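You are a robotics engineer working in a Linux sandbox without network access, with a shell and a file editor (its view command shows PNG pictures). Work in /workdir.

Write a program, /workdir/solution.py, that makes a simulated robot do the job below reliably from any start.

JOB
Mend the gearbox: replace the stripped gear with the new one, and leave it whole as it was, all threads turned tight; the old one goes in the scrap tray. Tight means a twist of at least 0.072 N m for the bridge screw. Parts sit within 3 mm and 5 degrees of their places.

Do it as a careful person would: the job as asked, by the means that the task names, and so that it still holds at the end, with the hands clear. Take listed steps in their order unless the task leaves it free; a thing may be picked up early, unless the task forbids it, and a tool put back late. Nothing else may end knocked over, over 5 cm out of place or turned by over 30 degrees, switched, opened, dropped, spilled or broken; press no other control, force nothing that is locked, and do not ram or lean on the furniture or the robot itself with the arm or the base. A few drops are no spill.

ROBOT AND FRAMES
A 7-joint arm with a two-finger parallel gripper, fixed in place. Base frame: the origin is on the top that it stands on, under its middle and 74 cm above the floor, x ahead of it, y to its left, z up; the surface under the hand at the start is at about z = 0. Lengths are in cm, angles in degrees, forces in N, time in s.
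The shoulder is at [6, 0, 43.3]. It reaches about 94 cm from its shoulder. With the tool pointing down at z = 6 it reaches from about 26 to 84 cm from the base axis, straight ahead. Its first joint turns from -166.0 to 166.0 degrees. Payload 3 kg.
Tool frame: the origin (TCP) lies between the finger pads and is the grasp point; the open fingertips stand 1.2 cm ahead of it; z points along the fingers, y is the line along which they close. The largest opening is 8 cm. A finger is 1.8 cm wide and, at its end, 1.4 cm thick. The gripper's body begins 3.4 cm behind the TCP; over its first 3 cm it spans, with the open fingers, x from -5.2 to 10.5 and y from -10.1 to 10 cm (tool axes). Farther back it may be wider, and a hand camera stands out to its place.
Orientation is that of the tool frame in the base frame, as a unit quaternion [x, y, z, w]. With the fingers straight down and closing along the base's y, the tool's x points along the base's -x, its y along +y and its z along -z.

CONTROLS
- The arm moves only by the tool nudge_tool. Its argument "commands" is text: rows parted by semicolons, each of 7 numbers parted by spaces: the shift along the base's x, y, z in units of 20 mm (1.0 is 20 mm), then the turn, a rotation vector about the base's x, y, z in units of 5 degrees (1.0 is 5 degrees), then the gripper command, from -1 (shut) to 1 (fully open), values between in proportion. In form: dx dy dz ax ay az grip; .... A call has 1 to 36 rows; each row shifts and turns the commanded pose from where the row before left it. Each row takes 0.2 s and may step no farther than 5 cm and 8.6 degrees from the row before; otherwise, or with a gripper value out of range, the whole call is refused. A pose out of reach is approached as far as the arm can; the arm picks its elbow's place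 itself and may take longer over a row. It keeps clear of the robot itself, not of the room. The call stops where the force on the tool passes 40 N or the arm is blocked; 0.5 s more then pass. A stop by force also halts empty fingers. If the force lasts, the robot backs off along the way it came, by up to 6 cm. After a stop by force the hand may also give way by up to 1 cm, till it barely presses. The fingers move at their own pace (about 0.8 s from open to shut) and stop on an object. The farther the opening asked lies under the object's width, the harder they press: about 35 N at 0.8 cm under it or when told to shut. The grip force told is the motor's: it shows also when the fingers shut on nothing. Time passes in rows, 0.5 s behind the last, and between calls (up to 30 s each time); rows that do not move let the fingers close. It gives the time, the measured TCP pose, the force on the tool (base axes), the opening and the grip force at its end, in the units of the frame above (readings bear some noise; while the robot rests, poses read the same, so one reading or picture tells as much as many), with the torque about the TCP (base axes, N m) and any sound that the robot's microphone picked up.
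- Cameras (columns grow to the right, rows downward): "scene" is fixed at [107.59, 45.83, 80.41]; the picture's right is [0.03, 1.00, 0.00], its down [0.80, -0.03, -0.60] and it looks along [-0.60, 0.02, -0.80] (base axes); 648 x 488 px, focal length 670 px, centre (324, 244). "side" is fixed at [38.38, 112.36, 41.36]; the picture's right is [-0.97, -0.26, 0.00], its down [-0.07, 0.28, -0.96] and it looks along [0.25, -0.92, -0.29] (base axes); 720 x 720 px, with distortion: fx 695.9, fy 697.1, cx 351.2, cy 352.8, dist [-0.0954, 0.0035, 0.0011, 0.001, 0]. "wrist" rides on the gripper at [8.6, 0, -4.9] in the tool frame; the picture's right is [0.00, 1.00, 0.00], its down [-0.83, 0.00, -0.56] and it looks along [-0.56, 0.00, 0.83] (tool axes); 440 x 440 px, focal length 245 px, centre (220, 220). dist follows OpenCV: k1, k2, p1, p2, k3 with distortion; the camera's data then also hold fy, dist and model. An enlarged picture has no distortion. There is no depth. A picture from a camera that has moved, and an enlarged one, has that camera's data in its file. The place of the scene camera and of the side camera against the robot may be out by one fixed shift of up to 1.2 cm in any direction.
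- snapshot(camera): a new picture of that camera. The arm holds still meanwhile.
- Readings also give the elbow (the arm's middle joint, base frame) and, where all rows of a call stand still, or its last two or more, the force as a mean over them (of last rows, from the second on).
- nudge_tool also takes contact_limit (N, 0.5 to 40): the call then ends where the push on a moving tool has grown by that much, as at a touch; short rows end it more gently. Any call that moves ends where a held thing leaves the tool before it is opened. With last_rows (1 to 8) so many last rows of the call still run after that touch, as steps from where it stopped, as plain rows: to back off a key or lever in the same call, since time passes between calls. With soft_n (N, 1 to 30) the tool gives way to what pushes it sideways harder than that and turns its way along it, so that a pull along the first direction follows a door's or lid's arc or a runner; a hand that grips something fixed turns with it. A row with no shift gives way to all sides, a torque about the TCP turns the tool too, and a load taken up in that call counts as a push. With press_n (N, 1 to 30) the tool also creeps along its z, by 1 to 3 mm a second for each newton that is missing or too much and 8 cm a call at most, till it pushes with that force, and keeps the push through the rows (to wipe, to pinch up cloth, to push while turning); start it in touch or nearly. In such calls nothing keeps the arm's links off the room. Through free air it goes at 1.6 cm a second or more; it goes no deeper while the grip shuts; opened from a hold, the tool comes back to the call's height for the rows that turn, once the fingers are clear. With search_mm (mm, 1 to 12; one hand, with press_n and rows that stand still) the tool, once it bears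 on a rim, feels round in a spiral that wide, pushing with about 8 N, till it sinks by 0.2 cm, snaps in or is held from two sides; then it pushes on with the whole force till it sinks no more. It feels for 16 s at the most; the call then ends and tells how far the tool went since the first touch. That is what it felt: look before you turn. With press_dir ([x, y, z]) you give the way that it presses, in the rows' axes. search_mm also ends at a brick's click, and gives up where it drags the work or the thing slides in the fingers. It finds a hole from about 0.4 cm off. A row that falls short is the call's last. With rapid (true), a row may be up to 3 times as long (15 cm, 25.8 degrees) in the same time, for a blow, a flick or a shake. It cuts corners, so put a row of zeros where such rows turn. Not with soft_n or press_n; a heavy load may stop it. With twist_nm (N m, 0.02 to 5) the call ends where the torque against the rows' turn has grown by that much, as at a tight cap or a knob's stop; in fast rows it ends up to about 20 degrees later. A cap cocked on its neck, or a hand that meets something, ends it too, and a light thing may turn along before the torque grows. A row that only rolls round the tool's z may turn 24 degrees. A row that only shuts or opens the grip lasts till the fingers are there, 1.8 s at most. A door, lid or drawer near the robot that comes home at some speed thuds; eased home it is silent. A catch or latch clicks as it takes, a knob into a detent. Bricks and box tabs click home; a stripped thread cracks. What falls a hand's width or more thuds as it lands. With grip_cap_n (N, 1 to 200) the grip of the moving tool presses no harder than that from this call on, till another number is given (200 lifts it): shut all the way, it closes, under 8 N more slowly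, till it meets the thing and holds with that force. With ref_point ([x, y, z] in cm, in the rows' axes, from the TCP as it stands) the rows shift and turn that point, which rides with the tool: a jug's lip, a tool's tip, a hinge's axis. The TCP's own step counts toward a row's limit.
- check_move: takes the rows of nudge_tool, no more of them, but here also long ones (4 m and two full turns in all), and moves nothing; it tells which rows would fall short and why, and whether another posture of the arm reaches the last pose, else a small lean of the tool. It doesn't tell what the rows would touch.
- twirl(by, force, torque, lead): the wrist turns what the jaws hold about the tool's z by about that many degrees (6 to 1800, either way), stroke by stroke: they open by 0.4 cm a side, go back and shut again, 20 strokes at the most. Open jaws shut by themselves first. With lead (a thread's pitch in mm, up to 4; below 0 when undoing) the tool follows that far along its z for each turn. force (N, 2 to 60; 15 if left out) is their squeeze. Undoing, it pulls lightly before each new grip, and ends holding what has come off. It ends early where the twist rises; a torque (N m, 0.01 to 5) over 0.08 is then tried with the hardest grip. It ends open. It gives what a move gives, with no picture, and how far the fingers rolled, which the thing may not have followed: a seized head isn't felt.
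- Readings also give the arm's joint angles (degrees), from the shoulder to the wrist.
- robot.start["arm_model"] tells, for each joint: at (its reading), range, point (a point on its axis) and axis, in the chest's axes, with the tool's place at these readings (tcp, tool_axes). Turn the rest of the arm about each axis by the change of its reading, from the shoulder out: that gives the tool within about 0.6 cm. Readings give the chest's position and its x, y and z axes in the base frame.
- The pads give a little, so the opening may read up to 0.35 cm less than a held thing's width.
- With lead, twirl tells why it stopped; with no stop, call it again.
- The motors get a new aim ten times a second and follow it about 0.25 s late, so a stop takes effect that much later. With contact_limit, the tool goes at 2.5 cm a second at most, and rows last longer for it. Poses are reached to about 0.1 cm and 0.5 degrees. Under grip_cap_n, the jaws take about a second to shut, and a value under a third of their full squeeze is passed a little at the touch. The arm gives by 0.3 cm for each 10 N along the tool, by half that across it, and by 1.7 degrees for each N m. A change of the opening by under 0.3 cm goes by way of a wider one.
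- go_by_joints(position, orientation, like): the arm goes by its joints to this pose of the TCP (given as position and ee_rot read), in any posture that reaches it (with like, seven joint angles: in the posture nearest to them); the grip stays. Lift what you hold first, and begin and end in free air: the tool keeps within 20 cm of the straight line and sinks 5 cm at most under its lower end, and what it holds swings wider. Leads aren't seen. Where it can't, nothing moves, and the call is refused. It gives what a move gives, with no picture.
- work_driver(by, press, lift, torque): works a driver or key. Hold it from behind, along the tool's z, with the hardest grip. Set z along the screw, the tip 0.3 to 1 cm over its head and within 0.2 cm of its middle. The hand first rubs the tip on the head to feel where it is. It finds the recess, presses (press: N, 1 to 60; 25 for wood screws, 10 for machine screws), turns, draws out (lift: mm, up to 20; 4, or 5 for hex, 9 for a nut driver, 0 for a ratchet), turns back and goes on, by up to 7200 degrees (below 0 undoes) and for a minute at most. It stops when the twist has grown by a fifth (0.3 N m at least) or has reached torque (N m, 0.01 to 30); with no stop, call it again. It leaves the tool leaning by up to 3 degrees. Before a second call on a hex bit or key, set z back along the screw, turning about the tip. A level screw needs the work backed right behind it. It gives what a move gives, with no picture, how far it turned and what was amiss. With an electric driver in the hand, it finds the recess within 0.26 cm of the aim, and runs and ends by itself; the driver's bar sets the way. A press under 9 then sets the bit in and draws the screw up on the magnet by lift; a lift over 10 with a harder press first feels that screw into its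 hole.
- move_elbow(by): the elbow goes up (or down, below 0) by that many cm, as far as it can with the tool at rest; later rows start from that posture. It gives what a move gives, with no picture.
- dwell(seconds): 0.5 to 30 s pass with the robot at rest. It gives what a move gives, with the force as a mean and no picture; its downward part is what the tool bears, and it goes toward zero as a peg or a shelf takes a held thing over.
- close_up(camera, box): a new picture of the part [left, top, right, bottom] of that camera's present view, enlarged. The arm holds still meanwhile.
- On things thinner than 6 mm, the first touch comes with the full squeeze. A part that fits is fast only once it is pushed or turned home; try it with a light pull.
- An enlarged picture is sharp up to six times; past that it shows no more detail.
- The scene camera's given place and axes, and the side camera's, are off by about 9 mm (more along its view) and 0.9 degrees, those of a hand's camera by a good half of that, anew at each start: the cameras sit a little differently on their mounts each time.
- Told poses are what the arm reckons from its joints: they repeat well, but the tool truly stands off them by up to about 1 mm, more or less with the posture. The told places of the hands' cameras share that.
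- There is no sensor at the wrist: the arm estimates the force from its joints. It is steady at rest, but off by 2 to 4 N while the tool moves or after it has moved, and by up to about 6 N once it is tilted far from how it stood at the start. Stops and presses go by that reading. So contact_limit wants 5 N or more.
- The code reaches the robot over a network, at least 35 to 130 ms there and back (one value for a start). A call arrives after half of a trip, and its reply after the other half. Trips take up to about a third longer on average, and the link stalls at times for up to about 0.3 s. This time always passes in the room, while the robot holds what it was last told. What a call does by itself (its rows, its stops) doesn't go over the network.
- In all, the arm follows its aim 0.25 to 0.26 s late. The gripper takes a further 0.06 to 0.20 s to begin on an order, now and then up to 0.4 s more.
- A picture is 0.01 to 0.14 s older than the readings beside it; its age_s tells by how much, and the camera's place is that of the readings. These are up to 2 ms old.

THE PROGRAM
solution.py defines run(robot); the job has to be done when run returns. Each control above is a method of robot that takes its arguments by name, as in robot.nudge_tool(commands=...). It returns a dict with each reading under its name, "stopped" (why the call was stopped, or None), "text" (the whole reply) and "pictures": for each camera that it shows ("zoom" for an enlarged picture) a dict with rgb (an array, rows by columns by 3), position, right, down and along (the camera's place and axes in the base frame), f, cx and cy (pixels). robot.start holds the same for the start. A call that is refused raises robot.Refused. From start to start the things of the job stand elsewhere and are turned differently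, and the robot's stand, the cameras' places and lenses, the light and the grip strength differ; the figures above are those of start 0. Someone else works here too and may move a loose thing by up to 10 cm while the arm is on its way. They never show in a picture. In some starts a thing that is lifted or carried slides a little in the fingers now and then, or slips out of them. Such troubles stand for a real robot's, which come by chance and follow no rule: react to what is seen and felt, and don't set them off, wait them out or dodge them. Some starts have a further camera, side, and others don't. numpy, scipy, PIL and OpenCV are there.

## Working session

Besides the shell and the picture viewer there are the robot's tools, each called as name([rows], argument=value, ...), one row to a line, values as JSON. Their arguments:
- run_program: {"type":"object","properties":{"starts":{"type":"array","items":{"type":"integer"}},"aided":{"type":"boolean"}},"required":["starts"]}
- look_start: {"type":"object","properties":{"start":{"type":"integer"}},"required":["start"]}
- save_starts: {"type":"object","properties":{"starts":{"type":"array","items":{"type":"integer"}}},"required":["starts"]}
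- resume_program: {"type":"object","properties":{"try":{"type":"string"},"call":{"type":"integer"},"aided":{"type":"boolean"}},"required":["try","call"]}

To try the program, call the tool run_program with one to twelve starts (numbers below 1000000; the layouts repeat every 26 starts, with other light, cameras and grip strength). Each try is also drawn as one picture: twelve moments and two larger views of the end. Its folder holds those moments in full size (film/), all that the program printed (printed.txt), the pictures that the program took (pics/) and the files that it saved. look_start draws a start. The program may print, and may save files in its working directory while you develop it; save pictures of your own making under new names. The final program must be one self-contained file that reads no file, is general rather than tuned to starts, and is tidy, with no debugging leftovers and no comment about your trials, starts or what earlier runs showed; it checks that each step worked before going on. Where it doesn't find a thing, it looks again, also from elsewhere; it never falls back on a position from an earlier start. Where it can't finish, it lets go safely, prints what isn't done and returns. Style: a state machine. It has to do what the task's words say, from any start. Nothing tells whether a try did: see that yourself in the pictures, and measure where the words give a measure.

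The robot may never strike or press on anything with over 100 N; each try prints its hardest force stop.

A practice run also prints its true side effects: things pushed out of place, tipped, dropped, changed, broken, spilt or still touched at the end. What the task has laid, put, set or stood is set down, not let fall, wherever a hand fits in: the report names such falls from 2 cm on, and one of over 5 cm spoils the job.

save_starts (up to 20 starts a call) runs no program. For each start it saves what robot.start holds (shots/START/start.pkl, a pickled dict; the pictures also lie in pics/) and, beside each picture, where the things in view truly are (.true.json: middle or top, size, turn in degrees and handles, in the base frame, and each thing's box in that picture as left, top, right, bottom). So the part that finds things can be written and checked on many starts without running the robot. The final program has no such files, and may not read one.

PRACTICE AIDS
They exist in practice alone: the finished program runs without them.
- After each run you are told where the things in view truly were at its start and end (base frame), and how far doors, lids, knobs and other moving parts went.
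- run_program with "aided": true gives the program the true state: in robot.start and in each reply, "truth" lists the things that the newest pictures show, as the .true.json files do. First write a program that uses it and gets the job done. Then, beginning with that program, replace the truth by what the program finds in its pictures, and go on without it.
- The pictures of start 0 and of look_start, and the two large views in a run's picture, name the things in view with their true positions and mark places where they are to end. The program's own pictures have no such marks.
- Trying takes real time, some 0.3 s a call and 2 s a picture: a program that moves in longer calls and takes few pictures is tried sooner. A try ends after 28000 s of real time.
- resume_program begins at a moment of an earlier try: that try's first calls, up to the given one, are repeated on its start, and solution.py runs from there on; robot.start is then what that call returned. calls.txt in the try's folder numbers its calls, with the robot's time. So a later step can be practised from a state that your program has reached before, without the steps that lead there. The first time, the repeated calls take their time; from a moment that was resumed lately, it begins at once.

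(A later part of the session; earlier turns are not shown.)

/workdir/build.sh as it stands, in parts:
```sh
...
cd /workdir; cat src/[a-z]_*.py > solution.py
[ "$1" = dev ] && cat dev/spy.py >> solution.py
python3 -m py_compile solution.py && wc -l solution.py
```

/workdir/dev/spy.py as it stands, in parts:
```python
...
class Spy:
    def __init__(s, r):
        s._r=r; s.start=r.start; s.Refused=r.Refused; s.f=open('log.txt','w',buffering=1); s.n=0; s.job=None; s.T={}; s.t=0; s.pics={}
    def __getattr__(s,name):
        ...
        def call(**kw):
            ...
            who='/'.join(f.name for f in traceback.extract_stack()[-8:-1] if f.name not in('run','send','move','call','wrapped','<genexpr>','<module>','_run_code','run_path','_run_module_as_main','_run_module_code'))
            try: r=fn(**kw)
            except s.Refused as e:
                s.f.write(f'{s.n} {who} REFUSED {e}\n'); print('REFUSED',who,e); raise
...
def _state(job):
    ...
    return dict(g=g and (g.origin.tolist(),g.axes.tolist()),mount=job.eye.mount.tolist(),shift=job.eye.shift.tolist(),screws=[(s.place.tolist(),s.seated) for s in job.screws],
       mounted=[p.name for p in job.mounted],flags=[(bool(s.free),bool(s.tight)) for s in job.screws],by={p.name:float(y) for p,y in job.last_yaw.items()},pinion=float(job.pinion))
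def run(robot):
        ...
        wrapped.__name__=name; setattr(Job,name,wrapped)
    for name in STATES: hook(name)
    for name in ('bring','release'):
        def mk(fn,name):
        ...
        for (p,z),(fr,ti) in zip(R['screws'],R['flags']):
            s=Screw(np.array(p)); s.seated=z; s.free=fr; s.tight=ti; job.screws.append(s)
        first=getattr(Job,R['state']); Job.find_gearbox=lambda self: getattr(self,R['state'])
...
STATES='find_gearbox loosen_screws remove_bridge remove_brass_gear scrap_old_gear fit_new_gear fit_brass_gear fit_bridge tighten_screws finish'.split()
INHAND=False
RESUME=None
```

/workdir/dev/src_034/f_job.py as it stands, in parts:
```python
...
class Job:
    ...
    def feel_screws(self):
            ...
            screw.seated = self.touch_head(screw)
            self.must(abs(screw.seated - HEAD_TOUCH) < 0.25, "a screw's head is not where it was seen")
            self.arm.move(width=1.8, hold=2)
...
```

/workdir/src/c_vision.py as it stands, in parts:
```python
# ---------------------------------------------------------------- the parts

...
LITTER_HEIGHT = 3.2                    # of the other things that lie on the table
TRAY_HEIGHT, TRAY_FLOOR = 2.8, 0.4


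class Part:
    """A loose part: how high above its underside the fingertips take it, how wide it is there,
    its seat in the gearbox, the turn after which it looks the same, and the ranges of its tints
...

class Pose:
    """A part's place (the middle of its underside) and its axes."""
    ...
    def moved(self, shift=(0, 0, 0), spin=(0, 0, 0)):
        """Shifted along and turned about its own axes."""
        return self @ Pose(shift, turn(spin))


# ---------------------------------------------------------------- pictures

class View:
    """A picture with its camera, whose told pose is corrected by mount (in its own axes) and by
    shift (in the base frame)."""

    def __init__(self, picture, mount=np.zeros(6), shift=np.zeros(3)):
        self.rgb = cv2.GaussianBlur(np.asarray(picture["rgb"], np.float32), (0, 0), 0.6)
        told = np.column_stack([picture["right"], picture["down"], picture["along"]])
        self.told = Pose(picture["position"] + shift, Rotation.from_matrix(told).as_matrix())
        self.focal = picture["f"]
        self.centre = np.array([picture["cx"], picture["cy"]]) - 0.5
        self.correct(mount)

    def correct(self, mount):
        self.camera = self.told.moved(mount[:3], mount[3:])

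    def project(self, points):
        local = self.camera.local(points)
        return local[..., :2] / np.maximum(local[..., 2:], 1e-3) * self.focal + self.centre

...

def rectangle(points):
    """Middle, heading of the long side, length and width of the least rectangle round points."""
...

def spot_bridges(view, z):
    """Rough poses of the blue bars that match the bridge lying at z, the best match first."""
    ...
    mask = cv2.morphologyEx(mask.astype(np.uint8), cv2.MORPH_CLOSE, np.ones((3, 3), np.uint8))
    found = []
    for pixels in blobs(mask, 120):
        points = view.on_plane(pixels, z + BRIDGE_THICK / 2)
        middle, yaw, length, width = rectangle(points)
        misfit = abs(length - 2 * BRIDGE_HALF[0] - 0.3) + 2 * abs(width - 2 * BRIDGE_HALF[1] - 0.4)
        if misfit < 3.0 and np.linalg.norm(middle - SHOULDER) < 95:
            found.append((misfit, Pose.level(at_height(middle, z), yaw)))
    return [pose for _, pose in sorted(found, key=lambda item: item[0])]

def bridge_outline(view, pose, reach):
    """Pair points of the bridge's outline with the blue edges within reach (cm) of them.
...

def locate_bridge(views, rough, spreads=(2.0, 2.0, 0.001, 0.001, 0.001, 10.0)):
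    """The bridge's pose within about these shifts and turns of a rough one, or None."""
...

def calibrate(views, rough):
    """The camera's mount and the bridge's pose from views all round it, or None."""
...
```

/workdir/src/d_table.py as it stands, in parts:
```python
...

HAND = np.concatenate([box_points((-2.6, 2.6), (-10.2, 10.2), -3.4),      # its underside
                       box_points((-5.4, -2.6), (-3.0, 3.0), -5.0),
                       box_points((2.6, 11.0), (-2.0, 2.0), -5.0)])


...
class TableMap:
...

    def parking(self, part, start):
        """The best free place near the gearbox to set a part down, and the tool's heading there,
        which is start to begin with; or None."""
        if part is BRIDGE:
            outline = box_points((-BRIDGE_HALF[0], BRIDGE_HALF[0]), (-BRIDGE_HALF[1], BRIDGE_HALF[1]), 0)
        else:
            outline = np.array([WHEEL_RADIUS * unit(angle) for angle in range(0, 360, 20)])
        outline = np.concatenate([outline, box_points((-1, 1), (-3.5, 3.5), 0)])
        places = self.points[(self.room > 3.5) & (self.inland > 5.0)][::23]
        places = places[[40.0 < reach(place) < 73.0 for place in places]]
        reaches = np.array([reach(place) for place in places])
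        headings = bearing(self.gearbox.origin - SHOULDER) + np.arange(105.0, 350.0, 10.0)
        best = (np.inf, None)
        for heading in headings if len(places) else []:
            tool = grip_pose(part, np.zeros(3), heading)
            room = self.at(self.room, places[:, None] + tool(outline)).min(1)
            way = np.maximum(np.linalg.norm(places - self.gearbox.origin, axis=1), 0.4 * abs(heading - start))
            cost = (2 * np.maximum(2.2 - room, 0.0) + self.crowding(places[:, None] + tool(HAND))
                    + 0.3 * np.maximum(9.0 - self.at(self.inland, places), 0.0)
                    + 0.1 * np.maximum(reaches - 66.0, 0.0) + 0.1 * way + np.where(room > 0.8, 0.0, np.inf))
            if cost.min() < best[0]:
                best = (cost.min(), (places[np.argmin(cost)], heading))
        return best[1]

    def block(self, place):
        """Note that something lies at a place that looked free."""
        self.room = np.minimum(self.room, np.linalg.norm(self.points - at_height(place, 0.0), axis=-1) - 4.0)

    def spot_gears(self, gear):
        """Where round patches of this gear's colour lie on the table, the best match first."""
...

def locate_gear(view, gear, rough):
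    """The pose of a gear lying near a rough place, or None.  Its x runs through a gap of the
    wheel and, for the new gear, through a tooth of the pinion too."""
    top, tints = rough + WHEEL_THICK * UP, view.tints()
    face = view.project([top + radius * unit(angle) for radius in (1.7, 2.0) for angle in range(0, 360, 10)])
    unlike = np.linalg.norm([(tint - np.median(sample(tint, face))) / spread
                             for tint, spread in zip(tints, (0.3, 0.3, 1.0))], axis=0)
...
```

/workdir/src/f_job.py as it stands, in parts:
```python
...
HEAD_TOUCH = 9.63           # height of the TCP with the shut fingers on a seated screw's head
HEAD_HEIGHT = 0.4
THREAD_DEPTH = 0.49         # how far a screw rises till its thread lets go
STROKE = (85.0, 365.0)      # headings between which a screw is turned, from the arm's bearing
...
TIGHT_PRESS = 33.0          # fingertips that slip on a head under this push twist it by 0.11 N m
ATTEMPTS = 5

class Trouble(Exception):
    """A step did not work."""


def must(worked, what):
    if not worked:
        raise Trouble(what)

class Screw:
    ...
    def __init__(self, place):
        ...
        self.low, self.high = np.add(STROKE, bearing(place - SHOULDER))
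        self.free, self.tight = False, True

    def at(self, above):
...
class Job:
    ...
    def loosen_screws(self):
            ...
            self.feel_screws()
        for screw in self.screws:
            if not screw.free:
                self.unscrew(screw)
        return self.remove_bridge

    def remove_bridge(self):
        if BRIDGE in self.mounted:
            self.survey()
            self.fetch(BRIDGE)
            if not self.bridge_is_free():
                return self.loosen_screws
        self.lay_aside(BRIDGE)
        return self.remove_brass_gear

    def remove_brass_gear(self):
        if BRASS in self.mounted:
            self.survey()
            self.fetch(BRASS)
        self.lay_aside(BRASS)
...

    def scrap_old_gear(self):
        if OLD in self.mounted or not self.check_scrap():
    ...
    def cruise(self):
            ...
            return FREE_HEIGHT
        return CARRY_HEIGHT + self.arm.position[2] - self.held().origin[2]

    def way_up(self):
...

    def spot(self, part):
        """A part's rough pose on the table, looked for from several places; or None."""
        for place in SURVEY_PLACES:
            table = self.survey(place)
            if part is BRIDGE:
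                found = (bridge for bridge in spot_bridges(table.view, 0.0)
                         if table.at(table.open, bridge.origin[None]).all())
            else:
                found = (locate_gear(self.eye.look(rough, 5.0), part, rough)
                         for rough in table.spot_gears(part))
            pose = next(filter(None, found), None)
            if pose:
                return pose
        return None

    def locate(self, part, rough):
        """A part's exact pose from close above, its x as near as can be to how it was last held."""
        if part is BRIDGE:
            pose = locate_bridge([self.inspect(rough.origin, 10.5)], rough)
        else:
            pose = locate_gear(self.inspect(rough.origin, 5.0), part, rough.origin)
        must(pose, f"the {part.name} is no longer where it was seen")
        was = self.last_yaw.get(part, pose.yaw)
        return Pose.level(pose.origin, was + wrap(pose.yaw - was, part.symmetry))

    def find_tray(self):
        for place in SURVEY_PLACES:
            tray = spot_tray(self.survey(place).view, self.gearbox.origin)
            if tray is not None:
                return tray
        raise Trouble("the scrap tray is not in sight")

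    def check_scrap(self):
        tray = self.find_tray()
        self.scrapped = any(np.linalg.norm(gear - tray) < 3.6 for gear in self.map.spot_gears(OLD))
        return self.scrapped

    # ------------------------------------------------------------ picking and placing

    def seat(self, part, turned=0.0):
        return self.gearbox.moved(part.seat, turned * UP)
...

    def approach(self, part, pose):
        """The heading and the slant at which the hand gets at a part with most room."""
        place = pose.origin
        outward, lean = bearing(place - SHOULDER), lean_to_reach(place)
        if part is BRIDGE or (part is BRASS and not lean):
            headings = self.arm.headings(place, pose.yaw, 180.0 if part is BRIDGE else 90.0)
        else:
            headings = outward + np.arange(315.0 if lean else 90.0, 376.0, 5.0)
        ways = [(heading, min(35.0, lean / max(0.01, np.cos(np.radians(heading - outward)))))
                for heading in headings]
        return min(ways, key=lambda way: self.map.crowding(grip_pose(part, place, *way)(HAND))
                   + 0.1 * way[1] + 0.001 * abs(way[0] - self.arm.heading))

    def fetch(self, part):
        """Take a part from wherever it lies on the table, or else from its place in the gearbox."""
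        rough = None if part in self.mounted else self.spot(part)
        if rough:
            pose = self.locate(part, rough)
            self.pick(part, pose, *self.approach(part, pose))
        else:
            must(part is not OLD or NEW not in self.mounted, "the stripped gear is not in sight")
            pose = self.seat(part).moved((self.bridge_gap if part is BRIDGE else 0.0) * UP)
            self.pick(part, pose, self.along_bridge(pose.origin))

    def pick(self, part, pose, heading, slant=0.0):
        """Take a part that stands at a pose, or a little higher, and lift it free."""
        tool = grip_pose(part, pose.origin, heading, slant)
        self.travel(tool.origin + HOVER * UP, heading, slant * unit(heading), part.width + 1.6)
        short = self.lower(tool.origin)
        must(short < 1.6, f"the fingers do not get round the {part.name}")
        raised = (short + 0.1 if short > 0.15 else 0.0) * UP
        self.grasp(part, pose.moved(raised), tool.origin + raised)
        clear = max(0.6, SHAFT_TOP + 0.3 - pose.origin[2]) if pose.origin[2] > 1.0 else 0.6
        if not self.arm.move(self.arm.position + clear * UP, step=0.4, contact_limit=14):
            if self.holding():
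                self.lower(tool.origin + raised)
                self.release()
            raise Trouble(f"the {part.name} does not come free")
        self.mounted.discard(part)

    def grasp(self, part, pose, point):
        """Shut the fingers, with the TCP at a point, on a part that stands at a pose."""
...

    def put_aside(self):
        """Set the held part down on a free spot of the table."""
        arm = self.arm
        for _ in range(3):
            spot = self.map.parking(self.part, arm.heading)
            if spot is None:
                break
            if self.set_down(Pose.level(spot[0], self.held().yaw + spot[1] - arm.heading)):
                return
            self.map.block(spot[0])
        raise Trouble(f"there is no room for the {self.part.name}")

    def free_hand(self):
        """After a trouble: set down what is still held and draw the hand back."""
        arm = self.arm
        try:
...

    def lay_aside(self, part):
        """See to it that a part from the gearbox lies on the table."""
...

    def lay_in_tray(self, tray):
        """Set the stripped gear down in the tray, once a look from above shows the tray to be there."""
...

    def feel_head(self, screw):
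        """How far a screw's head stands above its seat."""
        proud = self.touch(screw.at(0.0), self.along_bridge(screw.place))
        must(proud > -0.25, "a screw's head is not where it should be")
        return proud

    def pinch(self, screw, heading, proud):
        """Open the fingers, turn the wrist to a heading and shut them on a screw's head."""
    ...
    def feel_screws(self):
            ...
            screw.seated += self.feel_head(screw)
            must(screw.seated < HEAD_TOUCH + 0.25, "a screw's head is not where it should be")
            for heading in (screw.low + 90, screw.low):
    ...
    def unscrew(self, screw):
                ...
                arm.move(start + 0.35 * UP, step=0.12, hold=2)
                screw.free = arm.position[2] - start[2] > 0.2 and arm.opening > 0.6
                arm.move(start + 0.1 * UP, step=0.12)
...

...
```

View /workdir/dev/o.png

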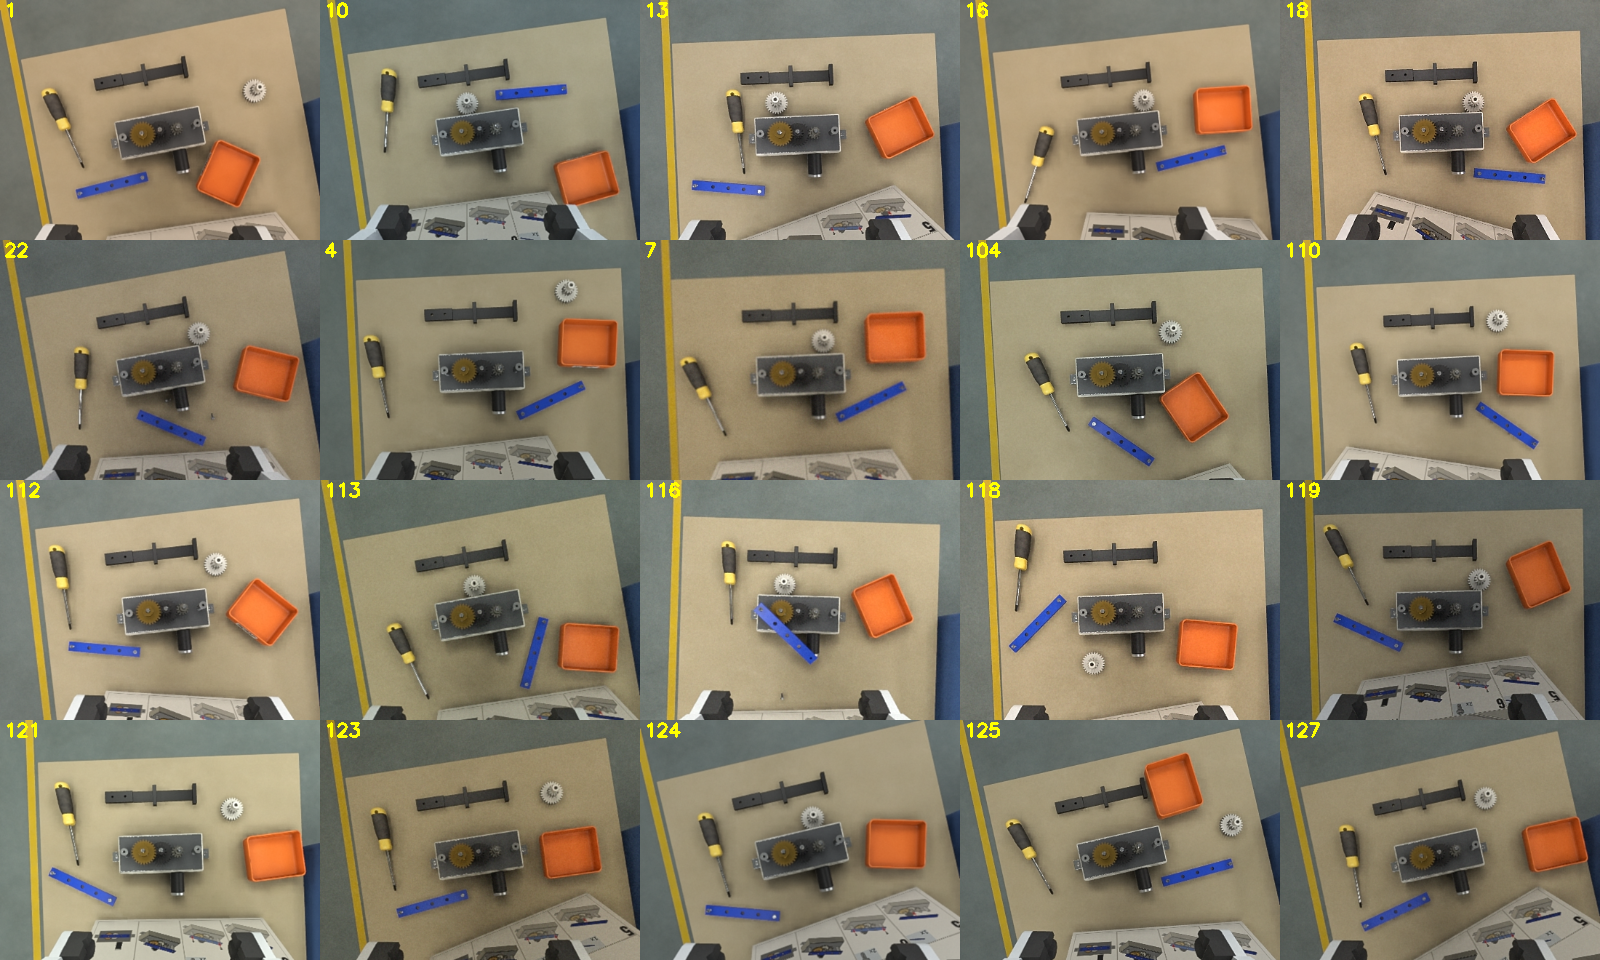

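```bash
cd /workdir && cp -r src src_v1 && python3 - <<'E'
import sys; sys.path.insert(0,'dev')
from ed import *
# ---------------- vision
between('src/c_vision.py','class Part:','class Pose:','')
sub('src/c_vision.py',[
("TRAY_HEIGHT, TRAY_FLOOR = 2.8, 0.4\n","""TRAY_HEIGHT, TRAY_FLOOR = 2.8, 0.4
HEAD_HEIGHT = 0.4
SCREW_SHAPE = ((0.4, 0.4, 0.8), (0.2, -0.8, 0.4))      # radius and ends of the head and the shank
SCREW_SLANT = 45.0                     # of the fingers when they take a lying screw to stand it up
"""),
("""    \"\"\"A part's place (the middle of its underside) and its axes.\"\"\"""","""    \"\"\"A part's place (the middle of its underside; a screw's middle) and its axes.\"\"\""""),
("""        return self @ Pose(shift, turn(spin))

""","""        return self @ Pose(shift, turn(spin))


class Part:
    \"\"\"A loose part: how far above its place the fingertips take it, how wide it is there, half its
    length, its seat in the gearbox, the turn after which it looks the same, the ranges of its
    tints against the table's, and how it rests on the table.\"\"\"

    def __init__(self, name, tip, width, radius, seat, symmetry, colour=None, rest=Pose.level((0, 0, 0), 0)):
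        self.name, self.tip, self.width, self.radius = name, tip, width, radius
        self.seat, self.symmetry, self.colour, self.rest = np.array(seat, float), symmetry, colour, rest


BRIDGE = Part("bridge", 0.1, 2.35, BRIDGE_HALF[0], (0, 0, BRIDGE_SEAT), 180.0)
BRASS = Part("brass gear", 0.97, 2.16, WHEEL_RADIUS, (SHAFT_SPAN, 0, 5.3), WHEEL_PITCH,
             ((0.04, 0.3), (0.22, 0.9), (-1.2, 0.6)))
OLD = Part("stripped gear", 2.3, 1.5, WHEEL_RADIUS, (0, 0, 4.2), 180.0,
           ((-0.14, 0.3), (-0.3, -0.03), (-1.7, -0.55)))
NEW = Part("new gear", 2.3, 1.5, WHEEL_RADIUS, (0, 0, 4.2), 180.0,
           ((-0.12, -0.02), (-0.24, -0.08), (-0.45, 0.8)))
SCREW = Part("screw", -0.27, 0.76, 0.8, (SCREW_SPAN, 0, 8.45), 360.0, rest=Pose(0.3 * UP, turn((0, -77, 0))))

"""),
])
between('src/c_vision.py','def rectangle(points)','# -------------------------------------------------','')
between('src/c_vision.py','def spot_bridges','def bridge_outline','''def spot_bars(view, z):
    """The ends of the blue bars that could be the bridge, taken to lie at z; the best match first."""
    blue = view.blue()
    mask = (blue > 25) & (blue > 0.42 * view.rgb[..., 2])
    mask = cv2.morphologyEx(mask.astype(np.uint8), cv2.MORPH_CLOSE, np.ones((3, 3), np.uint8))
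    found = []
    for pixels in blobs(mask, 120):
        points = view.on_plane(pixels, z + BRIDGE_THICK / 2)
        middle, (length, width), yaw = cv2.minAreaRect(points[:, :2].astype(np.float32))
        if length < width:
            length, width, yaw = width, length, yaw + 90
        middle = at_height(middle, points[0, 2])
        misfit = abs(length - 2 * BRIDGE_HALF[0] - 0.3) + 2 * abs(width - 2 * BRIDGE_HALF[1] - 0.4)
        if misfit < (3.0 if z else 8.0) and reach(middle) < 95:
            found.append((misfit, middle + np.outer((-0.5, 0.5), length * unit(yaw))))
    return [ends for _, ends in sorted(found, key=lambda item: item[0])]


def bridge_between(ends, roll=0.0):
    """The bridge's pose with the middles of its end faces at these points."""
    along = ends[1] - ends[0]
    pitch = np.degrees(np.arcsin(along[2] / np.linalg.norm(along)))
    centre = Pose.level(ends.mean(0), bearing(along)).moved(spin=(0, -pitch, 0)).moved(spin=(roll, 0, 0))
    return centre.moved(-BRIDGE_THICK / 2 * UP)


''')
between('src/c_vision.py','def locate_bridge(','def calibrate','''def locate_bridge(views, roughs, spreads=(2.0, 2.0, 0.001, 0.001, 0.001, 10.0), least=0.6):
    """The bridge's pose within about these shifts and turns of one of some rough ones, or None."""
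    best = None
    for rough in roughs:
        numbers, agree = fit_bridge(views, lambda trial: rough.moved(trial[:3], trial[3:]), np.array(spreads))
        if agree > least:
            best, least = rough.moved(numbers[:3], numbers[3:]), agree
    return best


def locate_fallen_bridge(views, ends):
    """The bridge's pose however it lies, from two views of which the first shows it between ends."""
    rays = [[views[0].on_plane(pixel, z) for z in np.arange(0.3, 9.0, 0.3)] for pixel in views[0].project(ends)]
    pairs = np.array([(first, second) for first in rays[0] for second in rays[1]])
    lines = pairs[:, :1] + np.linspace(0.03, 0.97, 20)[:, None] * np.diff(pairs, axis=1)
    depth = ndimage.distance_transform_edt(views[1].blue() > 25) / views[1].scale(ends.mean(0))
    misfit = np.abs(np.linalg.norm(pairs[:, 1] - pairs[:, 0], axis=1) - 2 * BRIDGE_HALF[0] - 0.3)
    best = pairs[np.argmax(sample(depth, views[1].project(lines)).mean(1) - 0.1 * misfit)]
    return locate_bridge(views, [bridge_between(best, roll) for roll in (0.0, 45.0, 90.0, -45.0)],
                         (1.0, 1.0, 1.0, 20.0, 5.0, 5.0))


''')
# ---------------- table
sub('src/d_table.py',[
("""    def spot_gears(self, gear):""","""    def peaks(self, score, least, apart):
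        \"\"\"The places of a layer's highest peaks, the highest first.\"\"\"
        found = []
        while score.max() > least and len(found) < 4:
            found.append(self.points[np.unravel_index(np.argmax(score), score.shape)])
            score = score * (np.linalg.norm(self.points - found[-1], axis=-1) > apart)
        return found

    def spot_screws(self):
        \"\"\"Where small grey things lie on the table, the clearest first.\"\"\"
        grey = -self.colours(SCREW.rest.origin[2])[1].astype(np.float32)
        radius = np.abs(disc(1.5, self.CELL))
        around = ndimage.percentile_filter(grey, 80, footprint=(radius > 1.1) & (radius < 1.5))
        score = cv2.GaussianBlur(grey, (0, 0), 1.0) - around
        return self.peaks(score * self.open * ~self.within(HOUSING_HALF[0] + 3.0, 1.2), 0.03, 1.5)

    def spot_gears(self, gear):"""),
("""        found = []
        while score.max() > 0.45 and len(found) < 4:
            best = self.points[np.unravel_index(np.argmax(score), score.shape)]
            score[np.linalg.norm(self.points - best, axis=-1) < 5.0] = 0.0
            found.append(best)
        return found
""","""        return self.peaks(score, 0.45, 5.0)
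"""),
("spread)\n\n\n\n\ndef locate_gear","spread)\n\n\ndef locate_gear"),
])
sub('src/f_job.py',[("HEAD_HEIGHT = 0.4\n","")])
E
tail -c 200 src/d_table.py; grep -n "spot_bridges\|locate_bridge" src/*.py
```

```text
                PINION_TEETH, PINION_RADIUS, 0.08)
    yaw = gaps[np.argmin(np.abs(wrap(gaps - tooth, PINION_PITCH)))]
    return Pose.level(at_height(middle, rough[2]), yaw) if clear > 0.4 else None
src/c_vision.py:239:def locate_bridge(views, roughs, spreads=(2.0, 2.0, 0.001, 0.001, 0.001, 10.0), least=0.6):
src/c_vision.py:257:    return locate_bridge(views, [bridge_between(best, roll) for roll in (0.0, 45.0, 90.0, -45.0)],
src/f_job.py:71:        places = [bridge.origin for bridge in spot_bridges(scene, BRIDGE_SEAT)]
src/f_job.py:74:            for bridge in spot_bridges(view, BRIDGE_SEAT):
src/f_job.py:150:        must(locate_bridge([self.survey().view], self.seat(BRIDGE)), "the bridge is not seen in its place")
src/f_job.py:248:                found = (bridge for bridge in spot_bridges(table.view, 0.0)
src/f_job.py:261:            pose = locate_bridge([self.inspect(rough.origin, 10.5)], rough)
src/f_job.py:402:        seen = locate_bridge([self.eye.look()], self.held(), (0.5, 0.2, 0.5, 0.2, 10.0, 1.0))
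```

```bash
cd /workdir && python3 - <<'E'
import sys; sys.path.insert(0,'dev')
from ed import *
sub('src/d_table.py',[
("""HAND = np.concatenate([box_points((-2.6, 2.6), (-10.2, 10.2), -3.4),      # its underside
                       box_points((-5.4, -2.6), (-3.0, 3.0), -5.0),
                       box_points((2.6, 11.0), (-2.0, 2.0), -5.0)])
""","""HAND = np.concatenate([box_points((-2.6, 2.6), (-10.2, 10.2), -3.4),      # its underside and its back
                       box_points((-5.4, -2.6), (-3.0, 3.0), -5.0),
                       box_points((2.6, 11.0), (-2.0, 2.0), -5.0),
                       [[-5.5, y, z] for y in (-3, 0, 3) for z in range(-21, -6, 2)]])
"""),
("""    def spot_screws(self):""","""    def spot_bridges(self):
        \"\"\"The ends of the blue bars on the table or on the gearbox.\"\"\"
        return [ends for ends in spot_bars(self.view, 0.0) if self.at(self.inland, ends).mean() > 2.0]

    def spot_screws(self):"""),
])
between('src/d_table.py','    def parking(self','    def block','''    def parking(self, part, start):
        """The best free place near the gearbox to set a part down, and the tool's heading there,
        which is start to begin with; or None.  A screw is given room for the slanting hand."""
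        if part is BRIDGE:
            outline = box_points((-BRIDGE_HALF[0], BRIDGE_HALF[0]), (-BRIDGE_HALF[1], BRIDGE_HALF[1]), 0)
        else:
            outline = np.array([part.radius * unit(angle) for angle in range(0, 360, 20)])
        outline = np.concatenate([outline, box_points((-1, 1), (-3.5, 3.5), 0)])
        slant, last, farthest = (SCREW_SLANT, 190.0, 64.0) if part is SCREW else (0.0, 350.0, 73.0)
        places = self.points[(self.room > 3.5) & (self.inland > 5.0)][::23]
        places = places[[40.0 < reach(place) < farthest for place in places]]
        reaches = np.array([reach(place) for place in places])
        headings = bearing(self.gearbox.origin - SHOULDER) + np.arange(105.0, last, 10.0)
        best = (np.inf, None)
        for heading in headings if len(places) else []:
            hand = grip_pose(part, part.rest.origin, heading, slant)(HAND)
            room = self.at(self.room, places[:, None] + outline @ turn(heading * UP).T).min(1)
            way = np.maximum(np.linalg.norm(places - self.gearbox.origin, axis=1), 0.4 * abs(heading - start))
            cost = (2 * np.maximum(2.2 - room, 0.0) + self.crowding(places[:, None] + hand)
                    + 0.3 * np.maximum(9.0 - self.at(self.inland, places), 0.0)
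                    + 0.1 * np.maximum(reaches - 66.0, 0.0) + 0.1 * way + np.where(room > 0.8, 0.0, np.inf))
            if cost.min() < best[0]:
                best = (cost.min(), (places[np.argmin(cost)], heading))
        return best[1]

''')
open('src/d_table.py','a').write('''

def locate_screw(view, rough):
    """The pose of a screw that lies, or stands on its head, near a rough place; or None."""
    cell, level = 0.04, SCREW.rest.origin[2]
    flat = disc(2.8, cell)
    points = at_height(rough, level) + np.stack([flat.real, flat.imag, 0 * flat.real], -1)
    yellow = sample(view.tints()[1], view.project(points))
    grey = np.clip((np.median(yellow) - yellow) / 0.15, 0.0, 1.0).astype(np.float32)
    circle = np.array([unit(angle) for angle in range(0, 360, 15)])
    poses = [Pose.level(at_height(rough, 0.0), yaw) @ SCREW.rest for yaw in range(0, 360, 4)]
    best, least = None, 0.4
    for pose in poses + [Pose(at_height(rough, SCREW.radius), turn((180, 0, 0)))]:
        shape = np.zeros((81, 81), np.uint8)
        for radius, *ends in SCREW_SHAPE:
            rims = view.project(pose(np.concatenate([radius * circle + z * UP for z in ends])))
            cells = (view.on_plane(rims, level) - rough)[:, 1::-1] / cell + len(shape) // 2
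            cv2.fillConvexPoly(shape, cv2.convexHull(np.round(cells).astype(np.int32)), 1)
        border = cv2.dilate(shape, np.ones((11, 11), np.uint8)) - shape
        score = cv2.filter2D(grey, -1, shape / shape.sum() - border / border.sum()) * (np.abs(flat) < 1.5)
        if score.max() > least:
            offset = flat.flat[np.argmax(score)]
            best, least = Pose(pose.origin + [offset.real, offset.imag, 0.0], pose.axes), score.max()
    return best

''')

f='src/f_job.py'
sub(f,[
("ATTEMPTS = 5","ATTEMPTS = 6"),
("""    \"\"\"A step did not work.\"\"\"
""","""    \"\"\"A step did not work.\"\"\"


class Stuck(Trouble):
    \"\"\"A part did not come free and has been put back.\"\"\"
"""),
("        self.free, self.tight = False, True\n","        self.tight = True\n"),
("""        places = [bridge.origin for bridge in spot_bridges(scene, BRIDGE_SEAT)]""","""        places = [ends.mean(0) for ends in spot_bars(scene, BRIDGE_SEAT)]"""),
("""            for bridge in spot_bridges(view, BRIDGE_SEAT):
                if self.measure_gearbox(view, bridge):""","""            for ends in spot_bars(view, BRIDGE_SEAT):
                if self.measure_gearbox(view, bridge_between(ends)):"""),
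("""            if not screw.free:
                self.unscrew(screw)
""","""            self.unscrew(screw)
"""),
("""        self.fetch(BRIDGE)
        self.insert(self.seat(BRIDGE))
""","""        self.fetch(BRIDGE)
        must(self.held().tilt < 5.0, "the bridge sits askew in the fingers")
        self.insert(self.seat(BRIDGE, wrap(self.held().yaw - self.arm.heading, 180.0) * 0))
"""),
("""        for screw in self.screws:
            if screw.free:
                self.screw_in(screw)
        for screw in self.screws:
            if not screw.tight:
                self.tighten(screw)
""","""        loose = [screw for screw in self.screws if not screw.tight]
        for screw in loose:
            self.screw_in(screw)
        for screw in loose:
            self.tighten(screw)
"""),
("locate_bridge([self.survey().view], self.seat(BRIDGE))","locate_bridge([self.survey().view], [self.seat(BRIDGE)])"),
("""        return CARRY_HEIGHT + self.arm.position[2] - self.held().origin[2]
""","""        held = self.held()
        return CARRY_HEIGHT + self.arm.position[2] - held.origin[2] + self.part.radius * abs(held.axes[2, 0])
"""),
(", wrap(self.held().yaw - self.arm.heading, 180.0) * 0))","))"),
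])
between(f,'    def remove_bridge(self):','    def scrap_old_gear','''    def remove_bridge(self):
        try:
            self.take_off(BRIDGE)
        except Stuck:
            print("remove_bridge: a screw still holds the bridge")
            return self.loosen_screws
        return self.remove_brass_gear

    def remove_brass_gear(self):
        self.take_off(BRASS)
        return self.scrap_old_gear

''')
between(f,'    def spot(self, part):','    def find_tray','''    def spot(self, part):
        """Where a loose part may lie, as seen from one place after another."""
        for place in SURVEY_PLACES:
            table = self.survey(place)
            if part is BRIDGE:
                yield from table.spot_bridges()
            elif part is SCREW:
                yield from table.spot_screws()
            else:
                yield from [rough for rough in table.spot_gears(part)
                            if locate_gear(self.eye.look(rough, 5.0), part, rough)]

    def find(self, part):
        """A loose part's pose from close above, its x as near as can be to how it was last held;
        None if it is not seen."""
        for rough in self.spot(part):
            if part is BRIDGE:
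                pose = (locate_bridge([self.inspect(rough.mean(0), 10.5)], [bridge_between(rough)], least=0.85)
                        or locate_fallen_bridge([self.map.view, self.eye.look()], rough))
            elif part is SCREW:
                pose = locate_screw(self.inspect(rough, 2.5), rough)
            else:
                pose = locate_gear(self.inspect(rough, 5.0), part, rough)
            if pose:
                turned = self.last_yaw.get(part, pose.yaw) - pose.yaw
                return pose.moved(spin=(turned - wrap(turned, part.symmetry)) * UP)
        return None

    def lies_flat(self, part):
        pose = self.find(part)
        return pose is not None and pose.tilt < 3.0 and pose.origin[2] < 0.3

    def see_bridge_in_hand(self):
        """Correct the grip by how the camera sees the held bridge, which may have slid or tipped."""
        ends = self.held()([[x, 0.0, BRIDGE_THICK / 2] for x in (-BRIDGE_HALF[0], BRIDGE_HALF[0])])
        seen = locate_bridge([self.eye.look()], [bridge_between(ends)], (0.5, 0.2, 0.5, 0.2, 10.0, 1.0))
        if seen: print('in hand',self.held().local(seen.origin).round(2),round(seen.tilt,1),round(wrap(seen.yaw-self.held().yaw),1))
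        if seen and np.abs(seen.local(ends).mean(0) - BRIDGE_THICK / 2 * UP).max() + 0.1 * seen.tilt > 0.3:
            self.grip = self.arm.pose.inverse() @ seen

''')
between(f,'    def approach(self','    def grasp(self','''    def approach(self, part, pose):
        """The heading and the slant at which the hand gets at a part with most room."""
        place = pose.origin
        outward, lean = bearing(place - SHOULDER), lean_to_reach(place)
        if part in (BRIDGE, SCREW) or (part is BRASS and not lean):
            headings = self.arm.headings(place, pose.yaw, 90.0 if part is BRASS else 180.0)
        else:
            headings = outward + np.arange(315.0 if lean else 90.0, 376.0, 5.0)
        ways = [(heading, min(35.0, lean / max(0.01, np.cos(np.radians(heading - outward)))))
                for heading in headings]
        if part is SCREW and reach(place) < 67.0:
            ways += [(heading, SCREW_SLANT) for heading in self.arm.headings(place, pose.yaw)
                     if heading - outward < 270.0]
        return min(ways, key=lambda way: self.map.crowding(grip_pose(part, place, *way)(HAND))
                   + (-3.0 if way[1] == SCREW_SLANT else 0.1 * way[1]) + 0.001 * abs(way[0] - self.arm.heading))

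    def fetch(self, part):
        """Take a part from wherever it lies, or else from its place in the gearbox."""
        pose = None if part in self.mounted else self.find(part)
        if pose and pose.tilt > part.rest.tilt + 55.0:
            self.topple(part, pose)
            pose = self.find(part)
        if pose:
            self.pick(part, pose, *self.approach(part, pose))
        else:
            must(part is not SCREW and (part is not OLD or NEW not in self.mounted),
                 f"the {part.name} is not in sight")
            pose = self.seat(part).moved((self.bridge_gap if part is BRIDGE else 0.0) * UP)
            self.pick(part, pose, self.along_bridge(pose.origin))

    def topple(self, part, pose):
        """Push over a bridge that stands on its edge, or a screw that stands on its head."""
        top = pose.origin + (FINGERTIP + 0.35) * UP
        toward = max(pose.yaw + np.arange(90.0, 450.0, 180.0 if part is BRIDGE else 45.0),
                     key=lambda way: self.map.at(self.map.room, top + np.outer((-2.5, 2.5), unit(way))).min())
        start = top - 2.0 * unit(toward)
        self.travel(start + HOVER * UP, self.arm.headings(top, toward, 180.0)[0], width=0.0)
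        must(self.lower(start) < 0.4, f"the fingers do not get beside the {part.name}")
        self.arm.move(top + 0.4 * unit(toward), step=0.3, contact_limit=10)

    def pick(self, part, pose, heading, slant=0.0):
        """Take a part that stands at a pose, or a little higher, and lift it free."""
        tool = grip_pose(part, pose.origin, heading, slant)
        self.travel(tool.origin + HOVER * UP, heading, slant * unit(heading), part.width + 1.6)
        short = self.lower(tool.origin)
        must(short < 1.6, f"the fingers do not get round the {part.name}")
        raised = (short + 0.1 if short > 0.15 else 0.0) * UP
        self.grasp(part, Pose(pose.origin + raised, pose.axes), tool.origin + raised)
        clear = max(0.6, SHAFT_TOP + 0.7 - pose.origin[2]) if pose.origin[2] > 1.0 else 0.6
        free = self.arm.move(self.arm.position + clear * UP, step=0.4, contact_limit=14)
        must(self.holding(), "the hand is empty")
        if free and part is BRIDGE:
            self.see_bridge_in_hand()
            free = part not in self.mounted or self.held().tilt < 4.0
        if not free:
            self.lower(tool.origin + raised)
            self.release()
            raise Stuck(f"the {part.name} does not come free")
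        self.mounted.discard(part)

''')
between(f,'    def put_aside(self','    def free_hand','''    def put_aside(self):
        """Set the held part down on a free spot of the table."""
        arm, part = self.arm, self.part
        for _ in range(3):
            spot = self.map.parking(part, arm.heading)
            if spot is None:
                break
            place, heading = spot
            yaw = heading if part is SCREW else heading + self.held().yaw - arm.heading
            if self.set_down(Pose.level(place, yaw) @ part.rest):
                return
            self.map.block(place)
        raise Trouble(f"there is no room for the {part.name}")

''')
between(f,'    def lay_aside(self','    def lay_in_tray','''    def take_off(self, part):
        """Lift a part out of the gearbox, or from where it has fallen, and lay it flat on the table."""
        if part in self.mounted or not self.lies_flat(part):
            self.survey()
            self.fetch(part)
            self.put_aside()
            must(self.lies_flat(part), f"the {part.name} does not lie on the table")

''')
between(f,'    def feel_head(self','    def pinch','''    def feel_head(self, screw):
        """How far a screw's head stands above its seat."""
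        return self.touch(screw.at(0.0), self.along_bridge(screw.place))

''')
sub(f,[
("""            must(screw.seated < HEAD_TOUCH + 0.25,""","""            must(abs(screw.seated - HEAD_TOUCH) < 0.25,"""),
("""                screw.free = arm.position[2] - start[2] > 0.2 and arm.opening > 0.6
                arm.move(start + 0.1 * UP, step=0.12)
            if screw.free:
                return self.let_go_of_screw()
""","""                free = arm.position[2] - start[2] > 0.2 and arm.opening > 0.6
                arm.move(start + 0.1 * UP, step=0.12)
                if free:
                    return self.let_go_of_screw()
"""),
("""        for _ in range(4):
            proud = self.feel_head(screw)
            if proud < 0.04:
                screw.free = False
                return
""","""        for _ in range(5):
            proud = self.feel_head(screw)
            if proud < -0.2:
                self.put_back(screw)
                continue
            if proud < 0.04:
                return
"""),
("""    def screw_in(self, screw):""","""    def put_back(self, screw):
        \"\"\"Take a screw that has fallen out and stand it in its hole.  Only slanting fingers can stand
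        it up, so it may first have to be laid where they have room.\"\"\"
        arm = self.arm
        for _ in range(3):
            self.fetch(SCREW)
            if np.linalg.norm(arm.lean) > SCREW_SLANT - 5.0:
                break
            self.put_aside()
        must(self.part, "there is no room to stand a screw up")
        inward = bearing(self.gearbox.origin - screw.place)
        middle = bearing(screw.place - SHOULDER) + 180.0
        upright = Pose.level(at_height(screw.place, SCREW.seat[2]), middle - 80 * np.sign(wrap(inward - middle)))
        point = self.bring(upright, HOVER)
        arm.move(point + 0.8 * unit(inward) + 0.8 * UP, step=0.5)
        on_bridge = self.lower(point + 0.8 * unit(inward))
        for step in range(20):
            spot = point + 0.08 * np.sqrt(step) * unit(137.5 * step)
            arm.send(arm.plan(at_height(arm.aim, point[2] + on_bridge + 0.3))
                     + arm.plan(spot + (on_bridge + 0.3) * UP, hold=1))
            must(self.holding(), "the hand is empty")
            if self.lower(spot + on_bridge * UP, 0.4) < -0.17:
                self.release(0.8)
                return
        raise Trouble("a screw does not find its hole")

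    def screw_in(self, screw):"""),
])
E
python3 - <<'E'
import sys; sys.path.insert(0,'/workdir/dev')
from ed import *
sub('dev/spy.py',[
("flags=[(bool(s.free),bool(s.tight)) for s in job.screws]","flags=[(0,bool(s.tight)) for s in job.screws]"),
("s.free=fr; ",""),
("""            try: r=fn(**kw)
""","""            drop=False
            if name=='nudge_tool' and s.job.part and who.endswith('bring/travel'):
                k=s.job.part.name.split()[0]; s.carries[k]=s.carries.get(k,0)+1
                if (k,s.carries[k]) in INJECT:
                    rows=[[float(x) for x in r.split()] for r in kw['commands'].split(';')]; fr=INJECT[(k,s.carries[k])]
                    i=int((s.rng.uniform(*fr) if type(fr) is tuple else fr)*len(rows)); out=rows[:i]
                    for r_ in (rows[i:]+[[0]*7]*2)[:2]: out.append(r_[:6]+[min(1,s.job.part.width/4-1+0.5)])
                    out+=[[0]*6+[-1]]*3; kw['commands']='; '.join(' '.join(map(str,r_)) for r_ in out); drop=True; print('INJECT',k,i,'of',len(rows),'call',s.n)
            try:
                r=fn(**kw)
                if drop: r['stopped']='injected: left the tool'
"""),
("s.t=0; s.pics={}","s.t=0; s.pics={}; s.carries={}; s.rng=np.random.default_rng(int(abs(r.start['pictures']['wrist']['rgb'].astype(int).sum())))"),
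("INHAND=False","INHAND=False\nINJECT={}"),
("    for name in STATES: hook(name)","    for name in STATES: hook(name)\n    spy.job=job"),
])
E
./build.sh dev; python3 -m pyflakes solution.py 2>/dev/null | head; python3 -c "import solution"; cat > dev/x1.py <<'E'
INJECT={('bridge',1):(0.05,0.6)}
def _exp(self):
    seen={}
    for place in SURVEY_PLACES:
        t=self.survey(place); c=t.spot_screws(); tr=[x for x in self.robot.pics[self.robot.n]['truth'] if x['name']=='bridge screw']
        print('cands',[self.gearbox.local(p)[:2].round(1).tolist() for p in c],'true',[(self.gearbox.local(x['centre']).round(1).tolist(),x['tilt']) for x in tr])
        for x in tr: seen[tuple(x['centre'])]=x
    for c,x in seen.items():
        if x['tilt']>40:
            r=at_height(c,0)+[0.2,-0.2,0]; p=locate_screw(self.inspect(r,2.5),r)
            print('screw',x['yaw'],x['tilt'],p and ((p.origin-c).round(2).tolist(),round(p.yaw),round(p.tilt)))
Job.remove_brass_gear=_exp
E
cat dev/x1.py >> solution.py
```

```text
1367 solution.py
```

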